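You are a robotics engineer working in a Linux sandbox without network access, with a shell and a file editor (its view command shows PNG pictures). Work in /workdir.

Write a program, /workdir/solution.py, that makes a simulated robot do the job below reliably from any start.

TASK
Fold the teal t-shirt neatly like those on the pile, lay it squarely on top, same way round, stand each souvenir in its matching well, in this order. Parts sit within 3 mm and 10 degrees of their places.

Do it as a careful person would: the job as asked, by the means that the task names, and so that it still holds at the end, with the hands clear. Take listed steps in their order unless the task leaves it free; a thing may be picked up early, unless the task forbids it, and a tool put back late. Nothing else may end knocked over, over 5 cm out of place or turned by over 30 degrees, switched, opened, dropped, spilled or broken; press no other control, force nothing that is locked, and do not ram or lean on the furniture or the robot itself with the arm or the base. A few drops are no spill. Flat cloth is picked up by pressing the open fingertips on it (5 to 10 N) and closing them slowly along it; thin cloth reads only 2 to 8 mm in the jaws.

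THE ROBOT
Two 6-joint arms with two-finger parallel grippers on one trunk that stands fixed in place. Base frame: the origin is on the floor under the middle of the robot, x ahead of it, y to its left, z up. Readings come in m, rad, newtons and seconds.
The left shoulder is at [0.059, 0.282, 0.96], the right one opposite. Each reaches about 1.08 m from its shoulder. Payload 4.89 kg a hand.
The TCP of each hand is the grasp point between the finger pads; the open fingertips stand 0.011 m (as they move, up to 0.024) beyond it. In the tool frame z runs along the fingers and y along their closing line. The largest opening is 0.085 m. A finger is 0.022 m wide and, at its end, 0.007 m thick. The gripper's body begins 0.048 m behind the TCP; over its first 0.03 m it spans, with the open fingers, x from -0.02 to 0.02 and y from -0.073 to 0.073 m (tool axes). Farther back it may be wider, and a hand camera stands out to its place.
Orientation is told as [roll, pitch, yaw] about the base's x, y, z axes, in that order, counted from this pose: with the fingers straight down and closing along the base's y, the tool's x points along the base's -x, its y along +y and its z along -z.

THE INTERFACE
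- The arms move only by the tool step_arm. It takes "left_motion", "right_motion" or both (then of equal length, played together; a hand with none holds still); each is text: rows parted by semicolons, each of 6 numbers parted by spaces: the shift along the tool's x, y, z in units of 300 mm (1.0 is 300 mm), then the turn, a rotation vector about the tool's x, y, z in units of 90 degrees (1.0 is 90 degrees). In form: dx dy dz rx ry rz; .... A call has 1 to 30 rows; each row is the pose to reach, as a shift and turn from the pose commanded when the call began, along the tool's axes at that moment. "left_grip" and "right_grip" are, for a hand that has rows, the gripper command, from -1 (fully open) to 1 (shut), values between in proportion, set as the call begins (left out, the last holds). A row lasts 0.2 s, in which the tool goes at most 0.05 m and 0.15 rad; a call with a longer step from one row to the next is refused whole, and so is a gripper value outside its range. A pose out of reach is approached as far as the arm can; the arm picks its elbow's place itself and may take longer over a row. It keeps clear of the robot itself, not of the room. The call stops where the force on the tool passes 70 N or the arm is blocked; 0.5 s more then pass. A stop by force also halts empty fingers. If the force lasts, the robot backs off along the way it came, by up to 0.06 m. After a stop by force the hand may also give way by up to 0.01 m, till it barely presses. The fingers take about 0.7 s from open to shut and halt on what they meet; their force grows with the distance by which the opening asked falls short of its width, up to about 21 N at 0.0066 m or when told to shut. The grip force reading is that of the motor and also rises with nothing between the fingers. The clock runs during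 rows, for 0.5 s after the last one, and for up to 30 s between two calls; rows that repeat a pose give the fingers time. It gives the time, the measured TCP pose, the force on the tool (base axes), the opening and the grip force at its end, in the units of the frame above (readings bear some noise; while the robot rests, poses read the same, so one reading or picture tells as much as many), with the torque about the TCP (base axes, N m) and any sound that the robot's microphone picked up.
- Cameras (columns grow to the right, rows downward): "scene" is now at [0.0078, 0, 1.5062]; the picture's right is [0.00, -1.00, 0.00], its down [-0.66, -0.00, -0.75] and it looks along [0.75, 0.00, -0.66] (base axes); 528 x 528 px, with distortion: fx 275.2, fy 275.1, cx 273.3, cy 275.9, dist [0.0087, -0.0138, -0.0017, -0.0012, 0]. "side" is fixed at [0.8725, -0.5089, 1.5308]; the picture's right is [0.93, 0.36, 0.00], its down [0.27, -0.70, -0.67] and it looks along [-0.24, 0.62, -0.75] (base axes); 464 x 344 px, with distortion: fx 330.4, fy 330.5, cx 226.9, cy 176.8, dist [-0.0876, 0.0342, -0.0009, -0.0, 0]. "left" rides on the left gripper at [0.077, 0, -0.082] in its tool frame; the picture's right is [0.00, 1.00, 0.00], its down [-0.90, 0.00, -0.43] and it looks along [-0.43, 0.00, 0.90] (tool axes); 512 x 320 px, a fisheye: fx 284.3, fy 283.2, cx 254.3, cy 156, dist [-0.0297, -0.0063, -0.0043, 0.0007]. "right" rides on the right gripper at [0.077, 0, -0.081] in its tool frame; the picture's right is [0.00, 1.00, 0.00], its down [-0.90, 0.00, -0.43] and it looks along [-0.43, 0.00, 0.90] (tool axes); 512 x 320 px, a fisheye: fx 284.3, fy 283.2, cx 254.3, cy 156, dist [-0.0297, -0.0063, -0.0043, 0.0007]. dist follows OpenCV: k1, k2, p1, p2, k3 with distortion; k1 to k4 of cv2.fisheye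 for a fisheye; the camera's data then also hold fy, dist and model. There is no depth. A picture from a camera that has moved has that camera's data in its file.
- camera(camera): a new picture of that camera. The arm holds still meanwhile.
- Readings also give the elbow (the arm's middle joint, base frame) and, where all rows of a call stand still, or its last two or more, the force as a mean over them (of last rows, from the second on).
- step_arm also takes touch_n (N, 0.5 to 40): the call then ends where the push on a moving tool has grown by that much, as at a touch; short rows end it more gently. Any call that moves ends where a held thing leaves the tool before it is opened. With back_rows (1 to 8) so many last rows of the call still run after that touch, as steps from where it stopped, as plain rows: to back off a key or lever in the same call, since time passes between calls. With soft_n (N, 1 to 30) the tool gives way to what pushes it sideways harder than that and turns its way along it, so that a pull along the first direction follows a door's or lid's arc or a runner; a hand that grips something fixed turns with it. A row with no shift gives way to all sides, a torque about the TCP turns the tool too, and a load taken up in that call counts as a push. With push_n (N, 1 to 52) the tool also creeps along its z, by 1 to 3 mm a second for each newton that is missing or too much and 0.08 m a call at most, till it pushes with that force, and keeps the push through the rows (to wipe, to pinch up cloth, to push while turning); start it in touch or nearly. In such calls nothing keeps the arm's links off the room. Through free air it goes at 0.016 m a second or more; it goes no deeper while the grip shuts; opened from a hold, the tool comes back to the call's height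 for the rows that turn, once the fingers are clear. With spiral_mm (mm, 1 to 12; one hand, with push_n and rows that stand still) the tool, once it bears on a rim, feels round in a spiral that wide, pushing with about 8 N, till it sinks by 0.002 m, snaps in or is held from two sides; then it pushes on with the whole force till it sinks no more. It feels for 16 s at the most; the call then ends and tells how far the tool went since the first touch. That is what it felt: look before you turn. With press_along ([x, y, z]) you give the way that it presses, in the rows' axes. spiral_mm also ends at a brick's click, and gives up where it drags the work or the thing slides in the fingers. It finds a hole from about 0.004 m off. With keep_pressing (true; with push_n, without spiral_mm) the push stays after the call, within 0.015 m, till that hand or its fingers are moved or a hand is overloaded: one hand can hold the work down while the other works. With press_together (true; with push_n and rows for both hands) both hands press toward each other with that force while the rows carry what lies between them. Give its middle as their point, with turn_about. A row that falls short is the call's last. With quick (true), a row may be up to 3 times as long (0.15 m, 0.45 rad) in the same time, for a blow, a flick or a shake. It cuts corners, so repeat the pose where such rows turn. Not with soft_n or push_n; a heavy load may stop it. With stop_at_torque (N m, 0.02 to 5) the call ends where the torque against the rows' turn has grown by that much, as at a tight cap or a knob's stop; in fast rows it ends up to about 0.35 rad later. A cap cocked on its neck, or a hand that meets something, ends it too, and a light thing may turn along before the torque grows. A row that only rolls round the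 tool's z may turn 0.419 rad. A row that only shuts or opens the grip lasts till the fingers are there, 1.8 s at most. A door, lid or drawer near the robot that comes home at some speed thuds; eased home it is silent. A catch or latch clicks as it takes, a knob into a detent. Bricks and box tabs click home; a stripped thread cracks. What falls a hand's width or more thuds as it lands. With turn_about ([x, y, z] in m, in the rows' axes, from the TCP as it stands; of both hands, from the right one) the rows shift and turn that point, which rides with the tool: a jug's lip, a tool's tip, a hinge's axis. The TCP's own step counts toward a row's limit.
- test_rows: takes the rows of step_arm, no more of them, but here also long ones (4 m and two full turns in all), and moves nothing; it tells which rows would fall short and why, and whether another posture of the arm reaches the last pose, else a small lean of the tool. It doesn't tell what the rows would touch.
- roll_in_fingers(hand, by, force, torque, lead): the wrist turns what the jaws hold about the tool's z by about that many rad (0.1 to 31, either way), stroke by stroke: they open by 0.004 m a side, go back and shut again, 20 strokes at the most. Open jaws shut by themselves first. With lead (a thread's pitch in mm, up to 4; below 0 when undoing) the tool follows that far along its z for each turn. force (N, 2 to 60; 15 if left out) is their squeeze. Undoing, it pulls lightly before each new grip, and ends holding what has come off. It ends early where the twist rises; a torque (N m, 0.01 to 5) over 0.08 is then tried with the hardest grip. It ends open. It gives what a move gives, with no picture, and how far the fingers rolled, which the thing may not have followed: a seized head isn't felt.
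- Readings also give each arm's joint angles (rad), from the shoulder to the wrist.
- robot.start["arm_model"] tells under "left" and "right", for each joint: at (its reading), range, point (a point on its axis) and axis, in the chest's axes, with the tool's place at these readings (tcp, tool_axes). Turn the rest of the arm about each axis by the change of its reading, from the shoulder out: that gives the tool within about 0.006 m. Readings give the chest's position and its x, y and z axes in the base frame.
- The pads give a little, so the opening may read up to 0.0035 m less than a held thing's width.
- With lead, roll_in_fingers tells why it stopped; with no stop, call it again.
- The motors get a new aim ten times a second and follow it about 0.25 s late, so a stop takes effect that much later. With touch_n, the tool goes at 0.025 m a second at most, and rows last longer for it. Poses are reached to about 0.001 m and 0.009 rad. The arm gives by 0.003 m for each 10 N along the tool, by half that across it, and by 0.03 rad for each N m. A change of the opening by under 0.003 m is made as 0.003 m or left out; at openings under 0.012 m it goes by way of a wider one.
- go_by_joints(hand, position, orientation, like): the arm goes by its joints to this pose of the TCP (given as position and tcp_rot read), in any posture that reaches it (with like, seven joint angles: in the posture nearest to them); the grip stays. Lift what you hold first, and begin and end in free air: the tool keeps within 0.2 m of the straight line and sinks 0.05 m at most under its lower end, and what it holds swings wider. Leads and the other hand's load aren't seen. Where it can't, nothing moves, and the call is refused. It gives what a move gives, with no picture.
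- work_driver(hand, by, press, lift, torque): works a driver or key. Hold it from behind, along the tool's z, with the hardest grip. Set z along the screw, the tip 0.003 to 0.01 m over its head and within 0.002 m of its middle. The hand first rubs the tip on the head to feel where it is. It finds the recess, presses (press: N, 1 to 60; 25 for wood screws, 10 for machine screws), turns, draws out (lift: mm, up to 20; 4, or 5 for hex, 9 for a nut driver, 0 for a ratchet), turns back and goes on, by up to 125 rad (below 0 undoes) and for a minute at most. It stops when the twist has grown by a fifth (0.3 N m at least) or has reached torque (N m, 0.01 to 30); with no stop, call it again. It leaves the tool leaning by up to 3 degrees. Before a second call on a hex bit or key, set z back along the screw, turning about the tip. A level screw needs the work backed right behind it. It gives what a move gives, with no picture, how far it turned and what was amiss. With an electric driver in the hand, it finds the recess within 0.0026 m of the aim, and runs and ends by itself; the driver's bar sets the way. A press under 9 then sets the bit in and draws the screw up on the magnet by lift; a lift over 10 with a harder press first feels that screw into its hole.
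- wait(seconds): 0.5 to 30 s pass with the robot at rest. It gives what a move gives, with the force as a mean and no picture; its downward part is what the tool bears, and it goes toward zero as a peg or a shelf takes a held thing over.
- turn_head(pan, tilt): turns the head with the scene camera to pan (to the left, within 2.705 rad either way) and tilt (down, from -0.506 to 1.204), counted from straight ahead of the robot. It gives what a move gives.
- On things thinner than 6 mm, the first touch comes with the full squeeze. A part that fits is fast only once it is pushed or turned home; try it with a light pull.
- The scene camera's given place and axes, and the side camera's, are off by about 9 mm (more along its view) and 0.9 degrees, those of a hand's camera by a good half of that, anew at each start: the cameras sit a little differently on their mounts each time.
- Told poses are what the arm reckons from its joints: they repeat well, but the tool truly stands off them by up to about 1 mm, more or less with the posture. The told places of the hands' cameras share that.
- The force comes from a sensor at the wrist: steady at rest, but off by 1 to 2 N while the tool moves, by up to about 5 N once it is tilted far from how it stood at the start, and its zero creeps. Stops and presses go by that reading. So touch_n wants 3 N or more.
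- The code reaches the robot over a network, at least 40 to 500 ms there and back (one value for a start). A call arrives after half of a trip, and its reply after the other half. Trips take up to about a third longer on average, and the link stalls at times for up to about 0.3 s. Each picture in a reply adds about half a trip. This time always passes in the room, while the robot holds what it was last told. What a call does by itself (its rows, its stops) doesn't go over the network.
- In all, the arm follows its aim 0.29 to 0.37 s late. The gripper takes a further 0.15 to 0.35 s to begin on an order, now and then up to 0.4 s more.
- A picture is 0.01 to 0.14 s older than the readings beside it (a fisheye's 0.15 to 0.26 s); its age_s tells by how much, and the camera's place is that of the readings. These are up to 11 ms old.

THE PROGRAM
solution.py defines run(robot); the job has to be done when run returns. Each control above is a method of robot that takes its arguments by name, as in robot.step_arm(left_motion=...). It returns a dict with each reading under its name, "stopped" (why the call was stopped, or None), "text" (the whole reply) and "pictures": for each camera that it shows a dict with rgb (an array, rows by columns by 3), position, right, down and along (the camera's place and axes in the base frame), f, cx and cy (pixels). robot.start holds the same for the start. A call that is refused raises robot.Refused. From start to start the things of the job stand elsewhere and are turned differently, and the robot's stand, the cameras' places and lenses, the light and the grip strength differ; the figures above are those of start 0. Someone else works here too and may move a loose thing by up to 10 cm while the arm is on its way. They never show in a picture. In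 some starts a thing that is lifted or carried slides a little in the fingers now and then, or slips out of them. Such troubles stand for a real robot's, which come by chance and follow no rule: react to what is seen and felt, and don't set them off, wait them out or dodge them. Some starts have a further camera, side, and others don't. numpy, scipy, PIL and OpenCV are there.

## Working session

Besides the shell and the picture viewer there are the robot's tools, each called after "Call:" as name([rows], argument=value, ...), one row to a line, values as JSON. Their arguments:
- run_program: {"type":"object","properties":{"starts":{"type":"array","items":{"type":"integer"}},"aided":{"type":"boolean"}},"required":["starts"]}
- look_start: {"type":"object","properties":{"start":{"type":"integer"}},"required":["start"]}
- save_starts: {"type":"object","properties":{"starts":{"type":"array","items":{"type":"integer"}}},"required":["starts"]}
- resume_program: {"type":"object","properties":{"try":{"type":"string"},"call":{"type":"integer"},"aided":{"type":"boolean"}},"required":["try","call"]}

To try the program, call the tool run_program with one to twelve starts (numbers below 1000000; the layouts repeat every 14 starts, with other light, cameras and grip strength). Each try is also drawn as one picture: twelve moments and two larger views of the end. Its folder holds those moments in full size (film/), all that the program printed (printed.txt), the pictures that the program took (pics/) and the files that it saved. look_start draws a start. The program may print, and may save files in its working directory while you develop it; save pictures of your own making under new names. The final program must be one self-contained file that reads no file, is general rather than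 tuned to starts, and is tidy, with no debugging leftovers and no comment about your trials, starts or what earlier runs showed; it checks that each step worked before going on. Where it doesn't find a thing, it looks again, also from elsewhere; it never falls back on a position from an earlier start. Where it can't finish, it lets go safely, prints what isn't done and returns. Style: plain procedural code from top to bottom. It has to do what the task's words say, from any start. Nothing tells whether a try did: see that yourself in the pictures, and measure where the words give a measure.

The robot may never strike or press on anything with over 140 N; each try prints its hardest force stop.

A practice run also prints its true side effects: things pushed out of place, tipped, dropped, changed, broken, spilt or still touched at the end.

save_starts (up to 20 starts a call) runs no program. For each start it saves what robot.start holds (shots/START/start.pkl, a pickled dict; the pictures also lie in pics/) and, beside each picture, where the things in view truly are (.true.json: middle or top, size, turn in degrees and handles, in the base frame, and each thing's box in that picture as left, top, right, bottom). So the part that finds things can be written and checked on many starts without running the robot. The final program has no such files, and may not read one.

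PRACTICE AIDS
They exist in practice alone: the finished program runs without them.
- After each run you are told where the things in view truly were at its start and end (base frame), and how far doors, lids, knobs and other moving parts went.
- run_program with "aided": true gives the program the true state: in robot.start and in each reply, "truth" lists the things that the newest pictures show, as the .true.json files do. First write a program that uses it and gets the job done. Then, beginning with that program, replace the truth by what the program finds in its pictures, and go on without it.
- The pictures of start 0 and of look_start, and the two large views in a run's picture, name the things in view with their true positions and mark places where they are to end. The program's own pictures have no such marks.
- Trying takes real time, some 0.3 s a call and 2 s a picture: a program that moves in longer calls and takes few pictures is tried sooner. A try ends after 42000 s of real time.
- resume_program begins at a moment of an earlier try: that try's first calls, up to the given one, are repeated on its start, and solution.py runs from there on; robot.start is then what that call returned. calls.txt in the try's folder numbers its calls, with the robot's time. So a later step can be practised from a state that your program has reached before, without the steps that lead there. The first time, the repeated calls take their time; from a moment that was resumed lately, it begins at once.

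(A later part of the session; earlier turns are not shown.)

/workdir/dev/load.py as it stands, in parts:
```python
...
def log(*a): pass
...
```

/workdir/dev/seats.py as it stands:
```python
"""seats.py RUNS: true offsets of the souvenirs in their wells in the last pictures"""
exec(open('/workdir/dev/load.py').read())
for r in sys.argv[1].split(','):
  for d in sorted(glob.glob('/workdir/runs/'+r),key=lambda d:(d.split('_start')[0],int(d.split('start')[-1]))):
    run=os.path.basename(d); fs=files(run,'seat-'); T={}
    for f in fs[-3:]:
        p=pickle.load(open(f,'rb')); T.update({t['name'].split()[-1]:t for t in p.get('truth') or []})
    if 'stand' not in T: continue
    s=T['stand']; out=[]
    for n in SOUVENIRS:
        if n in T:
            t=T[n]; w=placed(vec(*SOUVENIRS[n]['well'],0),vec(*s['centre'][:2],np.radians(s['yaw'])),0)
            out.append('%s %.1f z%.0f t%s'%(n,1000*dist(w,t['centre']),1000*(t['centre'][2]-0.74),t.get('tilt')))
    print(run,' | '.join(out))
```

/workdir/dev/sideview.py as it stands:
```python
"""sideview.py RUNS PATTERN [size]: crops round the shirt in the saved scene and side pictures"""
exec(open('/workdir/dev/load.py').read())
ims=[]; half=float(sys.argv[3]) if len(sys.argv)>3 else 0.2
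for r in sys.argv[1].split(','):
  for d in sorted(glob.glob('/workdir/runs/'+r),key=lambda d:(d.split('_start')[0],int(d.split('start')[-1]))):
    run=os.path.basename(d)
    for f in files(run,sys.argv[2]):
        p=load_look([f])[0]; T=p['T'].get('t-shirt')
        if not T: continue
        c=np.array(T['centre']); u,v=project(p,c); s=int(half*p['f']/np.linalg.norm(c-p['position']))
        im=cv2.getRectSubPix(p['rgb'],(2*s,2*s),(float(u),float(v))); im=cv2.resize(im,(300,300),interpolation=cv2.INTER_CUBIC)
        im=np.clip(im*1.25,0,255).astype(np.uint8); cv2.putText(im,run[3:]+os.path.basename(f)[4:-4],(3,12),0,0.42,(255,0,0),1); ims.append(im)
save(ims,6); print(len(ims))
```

```bash
cd /workdir && python3 dev/seats.py '024_*'; python3 - <<'E'
import re,glob,numpy as np
for d in sorted(glob.glob('/workdir/runs/024_*')):
    s=open(d+'/log.txt').read()
    P=[(np.array(eval(m.group(1))),np.array(eval(m.group(2)))/1000,float(m.group(3))) for m in re.finditer(r'see pile (\[.*?\]) err (\[.*?\]) (\S+)',s)]
    t=lambda p:np.r_[p[0][:2]-p[1],np.degrees(p[0][2])-p[2]]
    a,b=t(P[0]),t(P[-1])
    ret=s.split('== return')[1].split('== stand')[0]; fe=s.split('== fetch')[1].split('== lay\n')[0]
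    print(d[-2:],'true back off',((b-a)*[1000,1000,1]).round(1),'seen off',((P[-1][0]-P[0][0])*[1000,1000,57.3]).round(1),'shoves',fe.count('] shove ['),ret.count('] shove ['),
      'plans',s.count('] plan '),'spirals',s.count('] spiral'),'taps',s.count('] tap '),'tips',s.count('] tips '),'sides',s.count('] side '),'corners',s.count('] corner '),'off',s.count('   off'),'trouble',s.count('TROUBLE'))
E
```

```text
024_start29 house 1.0 z26 t0 | cube 1.0 z20 t0 | vase 2.5 z31 t0 | pawn 0.7 z30 t0 | tower 1.8 z35 t0
024_start30 house 0.0 z26 t0 | cube 0.3 z20 t0 | vase 0.6 z31 t0 | pawn 0.6 z30 t0 | tower 1.5 z35 t0
024_start31 house 0.0 z26 t0 | cube 0.6 z20 t0 | vase 0.3 z31 t0 | pawn 1.6 z30 t0 | tower 1.6 z35 t0
024_start32 house 1.4 z26 t0 | cube 0.4 z20 t0 | vase 0.8 z31 t0 | pawn 0.4 z30 t0 | tower 0.2 z35 t0
024_start33 house 0.0 z26 t0 | cube 1.4 z20 t0 | vase 1.6 z31 t0 | pawn 1.0 z30 t0 | tower 1.3 z35 t0
024_start35 house 1.0 z26 t0 | cube 1.6 z20 t0 | vase 0.8 z31 t0 | pawn 0.5 z30 t0 | tower 0.7 z35 t0
024_start36 house 1.0 z26 t0 | cube 0.8 z20 t0 | vase 2.0 z31 t0 | pawn 1.3 z30 t0 | tower 1.6 z35 t0
024_start37 house 0.0 z26 t0 | cube 0.3 z20 t0 | vase 0.4 z31 t0 | pawn 0.9 z30 t0 | tower 1.6 z35 t0
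024_start38 house 1.0 z26 t0 | cube 2.0 z20 t0 | vase 1.2 z31 t0 | pawn 1.2 z30 t0 | tower 0.7 z35 t0
024_start39 house 1.0 z26 t0 | cube 1.7 z20 t0 | vase 0.7 z31 t0 | pawn 1.3 z30 t0 | tower 0.9 z35 t0
024_start40 house 0.0 z26 t0 | cube 1.3 z20 t0 | vase 1.4 z31 t0 | pawn 1.7 z30 t0 | tower 1.0 z35 t0
024_start41 house 1.0 z26 t0 | cube 1.0 z20 t0 | vase 0.6 z31 t0 | pawn 0.5 z30 t0 | tower 0.1 z35 t0
29 true back off [ 2. -6. -3.] seen off [-0.5  3.4 -0.7] shoves 1 1 plans 11 spirals 4 taps 3 tips 1 sides 2 corners 5 off 9 trouble 0
30 true back off [ 4. -1. -1.] seen off [-7.6  2.1  0.6] shoves 2 1 plans 10 spirals 1 taps 0 tips 1 sides 2 corners 5 off 13 trouble 0
31 true back off [ 9. -1.  0.] seen off [-3.1  2.1 -0.1] shoves 1 1 plans 11 spirals 3 taps 0 tips 1 sides 2 corners 5 off 10 trouble 0
32 true back off [ 8. -2. -2.] seen off [-5.7 -0.5 -3.3] shoves 1 1 plans 10 spirals 2 taps 0 tips 1 sides 2 corners 5 off 11 trouble 0
33 true back off [11.  0. -3.] seen off [-3.2  1.1 -1.1] shoves 2 1 plans 10 spirals 2 taps 0 tips 1 sides 2 corners 5 off 14 trouble 0
35 true back off [ 8. -1. -1.] seen off [-3.3  1.8  2.6] shoves 1 1 plans 12 spirals 1 taps 0 tips 1 sides 2 corners 5 off 13 trouble 0
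36 true back off [ 6. -2. -1.] seen off [-7.7  5.2 -0.3] shoves 1 1 plans 9 spirals 1 taps 0 tips 1 sides 2 corners 5 off 11 trouble 0
37 true back off [ 5.   3.  -0.9] seen off [-5.   2.6 -0.3] shoves 1 1 plans 11 spirals 1 taps 0 tips 1 sides 2 corners 5 off 8 trouble 0
38 true back off [ 0.  -3.  -1.9] seen off [-8.1  1.5  0.2] shoves 1 1 plans 12 spirals 3 taps 0 tips 1 sides 2 corners 5 off 15 trouble 0
39 true back off [ 6.  2. -2.] seen off [-5.7  5.5 -3.2] shoves 1 1 plans 11 spirals 2 taps 0 tips 1 sides 2 corners 5 off 5 trouble 0
40 true back off [ 3.  1. -2.] seen off [-5.7  2.6 -3.1] shoves 1 1 plans 10 spirals 4 taps 3 tips 1 sides 2 corners 5 off 11 trouble 0
41 true back off [ 0. -2. -5.] seen off [-6.9  4.5 -5.9] shoves 1 1 plans 10 spirals 3 taps 0 tips 1 sides 2 corners 5 off 10 trouble 0
```

```bash
cd /workdir && python3 - <<'E'
import re,glob,numpy as np,os,pickle
for d in sorted(glob.glob('/workdir/runs/02[2-4]_*')+glob.glob('/workdir/runs/01[89]_*')):
    if not os.path.exists(d+'/log.txt'): continue
    s=open(d+'/log.txt').read()
    C=[(np.array(eval(m.group(1))),np.array(eval(m.group(2)))) for m in re.finditer(r'corner \w+ (\[.*?\]) (\[.*?\])',s)]
    big=[(i,round(float(np.linalg.norm(a-b)),3)) for i,(a,b) in enumerate(C) if np.linalg.norm(a-b)>0.015]
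    last={}; jumps=[]; plan=None
    for l in s.split('\n'):
        m=re.search(r'see (\w+) (\[.*?\])',l)
        if '] took' in l: last.pop(l.split()[2],None)
        if 'stand held' in l: last.pop('stand',None)
        if '] shove [' in l: last.pop('pile',None)
        if m:
            w=np.array(eval(m.group(2)))[:2]
            if m.group(1) in last and np.linalg.norm(w-last[m.group(1)])>0.02: jumps.append((m.group(1),round(float(np.linalg.norm(w-last[m.group(1)])),3),l.split('|')[0][1:]))
            last[m.group(1)]=w
    slips=len(re.findall('leaves|left the|slipped',s))
    if big or jumps or slips: print(os.path.basename(d),'corner jumps',big,'moved',jumps,'slips',slips)
E
```

```text
018_start1 corner jumps [] moved [('vase', 0.096, '89.9')] slips 0
018_start10 corner jumps [] moved [] slips 1
018_start2 corner jumps [] moved [] slips 1
018_start3 corner jumps [] moved [('house', 0.06, '14.8')] slips 0
018_start4 corner jumps [] moved [('stand', 0.071, '103.4')] slips 0
018_start5 corner jumps [] moved [('vase', 0.062, '47.6')] slips 0
018_start6 corner jumps [] moved [] slips 2
018_start9 corner jumps [] moved [] slips 1
019_start20 corner jumps [] moved [] slips 1
022_start0 corner jumps [(5, 0.026), (6, 0.047), (7, 0.065), (8, 0.059), (9, 0.019), (11, 0.039)] moved [] slips 3
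022_start1 corner jumps [(1, 0.022), (5, 0.056), (6, 0.019), (7, 0.037), (11, 0.026), (13, 0.045), (14, 0.036), (17, 0.026)] moved [] slips 0
022_start10 corner jumps [(6, 0.038), (9, 0.053), (12, 0.032), (14, 0.015), (17, 0.04)] moved [] slips 4
022_start11 corner jumps [(8, 0.024), (11, 0.049), (12, 0.016), (13, 0.041), (18, 0.016)] moved [] slips 0
022_start2 corner jumps [(6, 0.018), (9, 0.026), (12, 0.021)] moved [] slips 0
022_start3 corner jumps [(6, 0.034), (10, 0.028), (11, 0.09), (12, 0.02)] moved [('house', 0.04, '724.6'), ('house', 0.038, '764.9'), ('house', 0.039, '833.3'), ('house', 0.038, '856.9')] slips 1
022_start4 corner jumps [(6, 0.053), (9, 0.046), (11, 0.024), (18, 0.019), (19, 0.067)] moved [] slips 2
022_start5 corner jumps [(5, 0.016), (6, 0.034), (15, 0.062)] moved [] slips 0
022_start6 corner jumps [(6, 0.017), (9, 0.034), (11, 0.032), (16, 0.022)] moved [] slips 1
022_start7 corner jumps [(5, 0.022), (12, 0.033), (13, 0.015)] moved [] slips 0
022_start8 corner jumps [(2, 0.027), (14, 0.046), (15, 0.017)] moved [('vase', 0.069, '31.4')] slips 4
022_start9 corner jumps [(1, 0.019), (7, 0.045), (8, 0.018), (13, 0.028)] moved [] slips 0
023_start2 corner jumps [] moved [] slips 1
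023_start3 corner jumps [(3, 0.024)] moved [] slips 0
023_start4 corner jumps [] moved [('house', 0.065, '28.6')] slips 1
023_start6 corner jumps [] moved [] slips 1
023_start9 corner jumps [] moved [] slips 1
024_start35 corner jumps [(1, 0.015)] moved [] slips 0
024_start37 corner jumps [] moved [('pawn', 0.092, '458.0')] slips 1
```

```bash
cd /workdir && grep -hE "leaves|left the|slipped" runs/02[34]_*/log.txt runs/01[89]_*/log.txt | cut -c1-220; echo; grep -B6 -A14 -E "leaves|left the|slipped" runs/024_start37/log.txt | cut -c1-200; echo; cat runs/024_*/log.txt | grep '   !!' | sed 's/^\[[^]]*\] *//' | sed 's/[0-9.]\+/N/g' | cut -c1-130 | sort | uniq -c | sort -rn | head -20
```

```text
[358.8|4444]    !! False stopped in row 1 (right hand): the held thing left the tool; the commanded pose is now the []
[21.4|54]    !! False stopped in row 7 (left hand): the held thing left the tool; the commanded pose is now the  []
[309.4|3893]    !! False stopped in row 1 (right hand): the held thing left the tool; the commanded pose is now the []
[251.6|3145]    !! False stopped in row 1 (left hand): the held thing left the tool; the commanded pose is now the  []
[21.9|70]    !! False stopped in row 4 (left hand): the held thing left the tool; the commanded pose is now the  []
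[279.8|4061]    !! False stopped in row 1 (right hand): the held thing left the tool; the commanded pose is now the []
[355.1|5212]    !! False stopped in row 1 (right hand): the held thing left the tool; the commanded pose is now the []
[40.5|79]    !! False stopped in row 9 (left hand): the held thing left the tool; the commanded pose is now the  []
[404.2|4703]    !! False stopped in row 13 (left hand): the held thing left the tool; the commanded pose is now the ['stops so far: 1, the hardest at 83 N']
[147.3|909]    !! False stopped in row 1 (left hand): the held thing left the tool; the commanded pose is now the  []
[294.2|4282]    !! False stopped in row 1 (right hand): the held thing left the tool; the commanded pose is now the []

[11.3|37]   see tower [0.629, 0.2425, 0.7145] err [-1.0, 0.5] 5.9 tilt 0 misfit 0.59 
[11.3|38]   see stand [0.8417, 0.1848, 4.3998] err [-3.3, 1.8] 0.1 tilt 0
[11.3|38] == clear
[11.3|38] plan cube left 1.3991 tilt [0, 0] [0.613, 0.335, 0.9918] False
[14.0|47]   see cube [0.6371, 0.0057, 0.9574] err [-0.9, 0.7] -0.1 tilt 0 misfit 0.47 
[20.2|65] took cube 0.0248 [0.0, 0.1, 1.0]
[21.9|70]    !! False stopped in row 4 (left hand): the held thing left the tool; the commanded pose is now the  []
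[23.8|77]   see cube [0.6335, 0.0089, 0.4992] err [-0.5, 1.9] 1.6 tilt 0 misfit 0.66 
[23.8|77] plan cube left 1.3499 tilt [0, 0] [0.613, 0.335, 0.4992] False
[26.3|85]   see cube [0.6333, 0.0084, 0.464] err [-0.7, 1.4] -0.4 tilt 0 misfit 0.55 
[32.5|101] took cube 0.0248 [0.4, -0.1, 0.9]
[39.2|123]    !! False stopped in row 4 (left hand): the force on the tool changed by as much as was asked; the c []
[43.0|135]   see cube [0.613, 0.3339, 0.5204] err [-1.0, 1.9] 0.8 tilt 0 misfit 0.65 
[43.0|135] plan vase left 1.2732 tilt [0, 0] [0.613, 0.41, 0.0518] False
[45.5|146]   see vase [0.8253, 0.34, 0.0518] err [-0.7, 1.0] -7.0 tilt 0 misfit 0.27 
[51.7|162] took vase 0.0253 [0.4, 0.8, 0.0]
[58.0|187]    !! False stopped in row 4 (left hand): the force on the tool changed by as much as was asked; the c []
[61.5|198]   see vase [0.6126, 0.4105, 0.0194] err [-0.4, 1.5] -9.9 tilt 0 misfit 0.40 
[61.5|198] plan tower left 1.3492 tilt [0, 0] [0.673, 0.395, 0.7145] False
[64.0|204]   see tower [0.6297, 0.2427, 0.5919] err [-0.3, 0.7] -1.1 tilt 0 misfit 0.53 
[70.2|220] took tower 0.016 [0.6, 0.2, 0.6]

    136 !! False stopped in row N (left hand): the force on the tool changed by as much as was asked; the c []
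     25 !! False stopped in row N (left hand): it sank and bears again, or is held from two sides; the comm ['the left tool went since the
     15 !! False stopped in row N (right hand): the force on the tool changed by as much as was asked; the  []
      1 !! True  ['the left tool went since the first touch: [-N, -N, N]']
      1 !! True  ['the left tool went since the first touch: [-N, -N, -N]']
      1 !! False stopped in row N (left hand): the held thing left the tool; the commanded pose is now the  []
```

```bash
cd /workdir && for r in 023_start2 023_start6 023_start9 018_start10 018_start9 019_start20; do echo == $r; grep -B4 -A3 -E "left the" runs/$r/log.txt | cut -c1-170; done; grep -h "left the" runs/023_start2/calls.txt | head -3 | cut -c1-400; sed -n 1,3p runs/023_start2/calls.txt | cut -c1-300
```

```text
== 023_start2
[342.2|4399] pile fit 0.0021 [0.8464, -0.6137, 0.4456] 0.16099999845027924 False
[342.2|4399]   see pile [0.8464, -0.6137, 0.4455] err [-2.6, 1.3] 0.5 tilt 0
[342.2|4399] shove [0.8464, -0.6137, 0.4455] end [0.74, -0.2813, 0.2] gap 0.06 steps 6
[357.5|4440] shoved [-0.6, -5.2, 7.9]
[358.8|4444]    !! False stopped in row 1 (right hand): the held thing left the tool; the commanded pose is now the []
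[363.9|4456] pile fit 0.0021 [0.7343, -0.2742, 0.1656] 0.1632000058889389 False
[363.9|4456]   see pile [0.7343, -0.2742, 0.1659] err [-3.7, -0.2] -1.5 tilt 0
[363.9|4456] shove error [-0.0057, 0.0071, -0.0341] [([0.738, -0.274, 0.771], -79.0), ([0.756, -0.273, 0.75], -83.0)]
== 023_start6
[296.1|3851]   see pile [0.8337, -0.5195, -0.4605] err [-6.3, -0.5] -1.4 tilt 0
[296.1|3852] shove [0.8337, -0.5195, -0.4605] end [0.84, -0.2605, 0.4] gap 0.085 steps 6
[308.3|3889]    off right 0.0081 0.0087 [1.9, -6.8, 15.6]
[308.3|3889] shoved [1.9, -6.8, 15.6]
[309.4|3893]    !! False stopped in row 1 (right hand): the held thing left the tool; the commanded pose is now the []
[314.0|3904] pile fit 0.0022 [0.8313, -0.2616, 0.5] 0.15610000491142273 False
[314.0|3904]   see pile [0.8312, -0.2616, 0.4937] err [-3.8, -4.6] -1.7 tilt 0
[314.0|3904] shove error [-0.0088, -0.0012, 0.0937] [([0.835, -0.257, 0.771], -60.0), ([0.847, -0.263, 0.75], -62.0)]
== 023_start9
[236.2|2892] frame [0.584, -0.0036, 0.0] [0.9996, -0.0298, 0.0] length 0.4766 widths [[-104, 179], [-104, 187], [-102, 158], [-93, 154], [-91, 150]]
[236.2|2892] side left {'right': [0.091, 0.194, 0.043], 'left': [0.417, 0.159, 0.041]}
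[244.0|2924] press [5.9, 5.5] [-0.7, -0.7]
[250.3|3109] closed {'right': (0.0035, 7.4, 20.7), 'left': (0.0032, 6.5, 3.7)}
[251.6|3145]    !! False stopped in row 1 (left hand): the held thing left the tool; the commanded pose is now the  []
[251.6|3145] lifted {'right': 0.0035, 'left': 0.0}
[259.7|3231] frame [0.5876, 0.0001, 0.0] [0.9996, -0.0298, 0.0] length 0.473 widths [[-104, 189], [-103, 188], [-101, 166], [-91, 163], [-93, 157]]
[259.7|3231] side left {'right': [0.095, 0.187, 0.046], 'left': [0.416, 0.16, 0.032]}
== 018_start10
[268.2|4007]   see pile [0.8728, -0.6191, 0.2152] err [-1.2, -0.1] 0.3 tilt 0
[268.2|4007] shove [0.8728, -0.6191, 0.2152] end [0.8, -0.2513, 0.2] gap 0.06 steps 6
[278.7|4056]    off right 0.0058 0.0064 [1.1, -5.8, 11.2]
[278.7|4056] shoved [1.1, -5.8, 11.2]
[279.8|4061]    !! False stopped in row 1 (right hand): the held thing left the tool; the commanded pose is now the []
[284.3|4076] pile fit 0.0023 [0.79, -0.2469, 0.293] 0.1581999957561493 False
[284.3|4077]   see pile [0.79, -0.2469, 0.2949] err [-1.0, -1.9] -1.1 tilt 0
[284.3|4077] shove error [-0.01, 0.0044, 0.0949] [([0.791, -0.245, 0.771], -72.0), ([0.806, -0.249, 0.75], -76.0)]
== 018_start9
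[141.3|788] corner right [0.8492, -0.2552, 0.0] [0.8455, -0.2625, 0.0] [-0.3125, 0.9499, 0.0]
[141.3|788]   nearest corner 2 [0.0085, 0.0105, 0.744]
[143.8|812] press [1.9, 4.7] [-0.7, -0.7]
[145.1|847] press [5.8, 5.4] [-2.66, -1.68]
[147.3|909]    !! False stopped in row 1 (left hand): the held thing left the tool; the commanded pose is now the  []
[147.3|909] closed {'left': (0.0035, 2.0, 20.5), 'right': (0.004, 1.7, 9.6)}
[148.4|941] lifted {'left': 0.0035, 'right': 0.0035}
[153.1|1053] before taut 0.4875 [0.7, -3.8, -0.2] [0.1, 2.7, 0.4]
== 019_start20
[281.3|4228]   see pile [0.8356, -0.5204, -0.4578] err [-4.4, -1.4] -1.2 tilt 0
[281.3|4229] shove [0.8356, -0.5204, -0.4578] end [0.8, -0.3041, 0.5] gap 0.085 steps 6
[293.2|4276]    off right 0.0084 0.0087 [2.9, -7.2, 12.7]
[293.2|4276] shoved [2.9, -7.2, 12.7]
[294.2|4282]    !! False stopped in row 1 (right hand): the held thing left the tool; the commanded pose is now the []
[298.8|4298] pile fit 0.0022 [0.8009, -0.3017, 0.5126] 0.1720999926328659 False
[298.8|4298]   see pile [0.8008, -0.3017, 0.5106] err [-2.2, -3.7] -0.7 tilt 0
[298.8|4298] shove error [0.0009, 0.0024, 0.0106] [([0.803, -0.298, 0.771], -60.0), ([0.815, -0.301, 0.75], -64.0)]
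1 1.9 s step_arm
2 2.3 s camera
3 2.9 s camera
```

```bash
cd /workdir && python3 dev/sideview.py '024_*' 'result_(side|scene)' 0.19
```

```text
24
```

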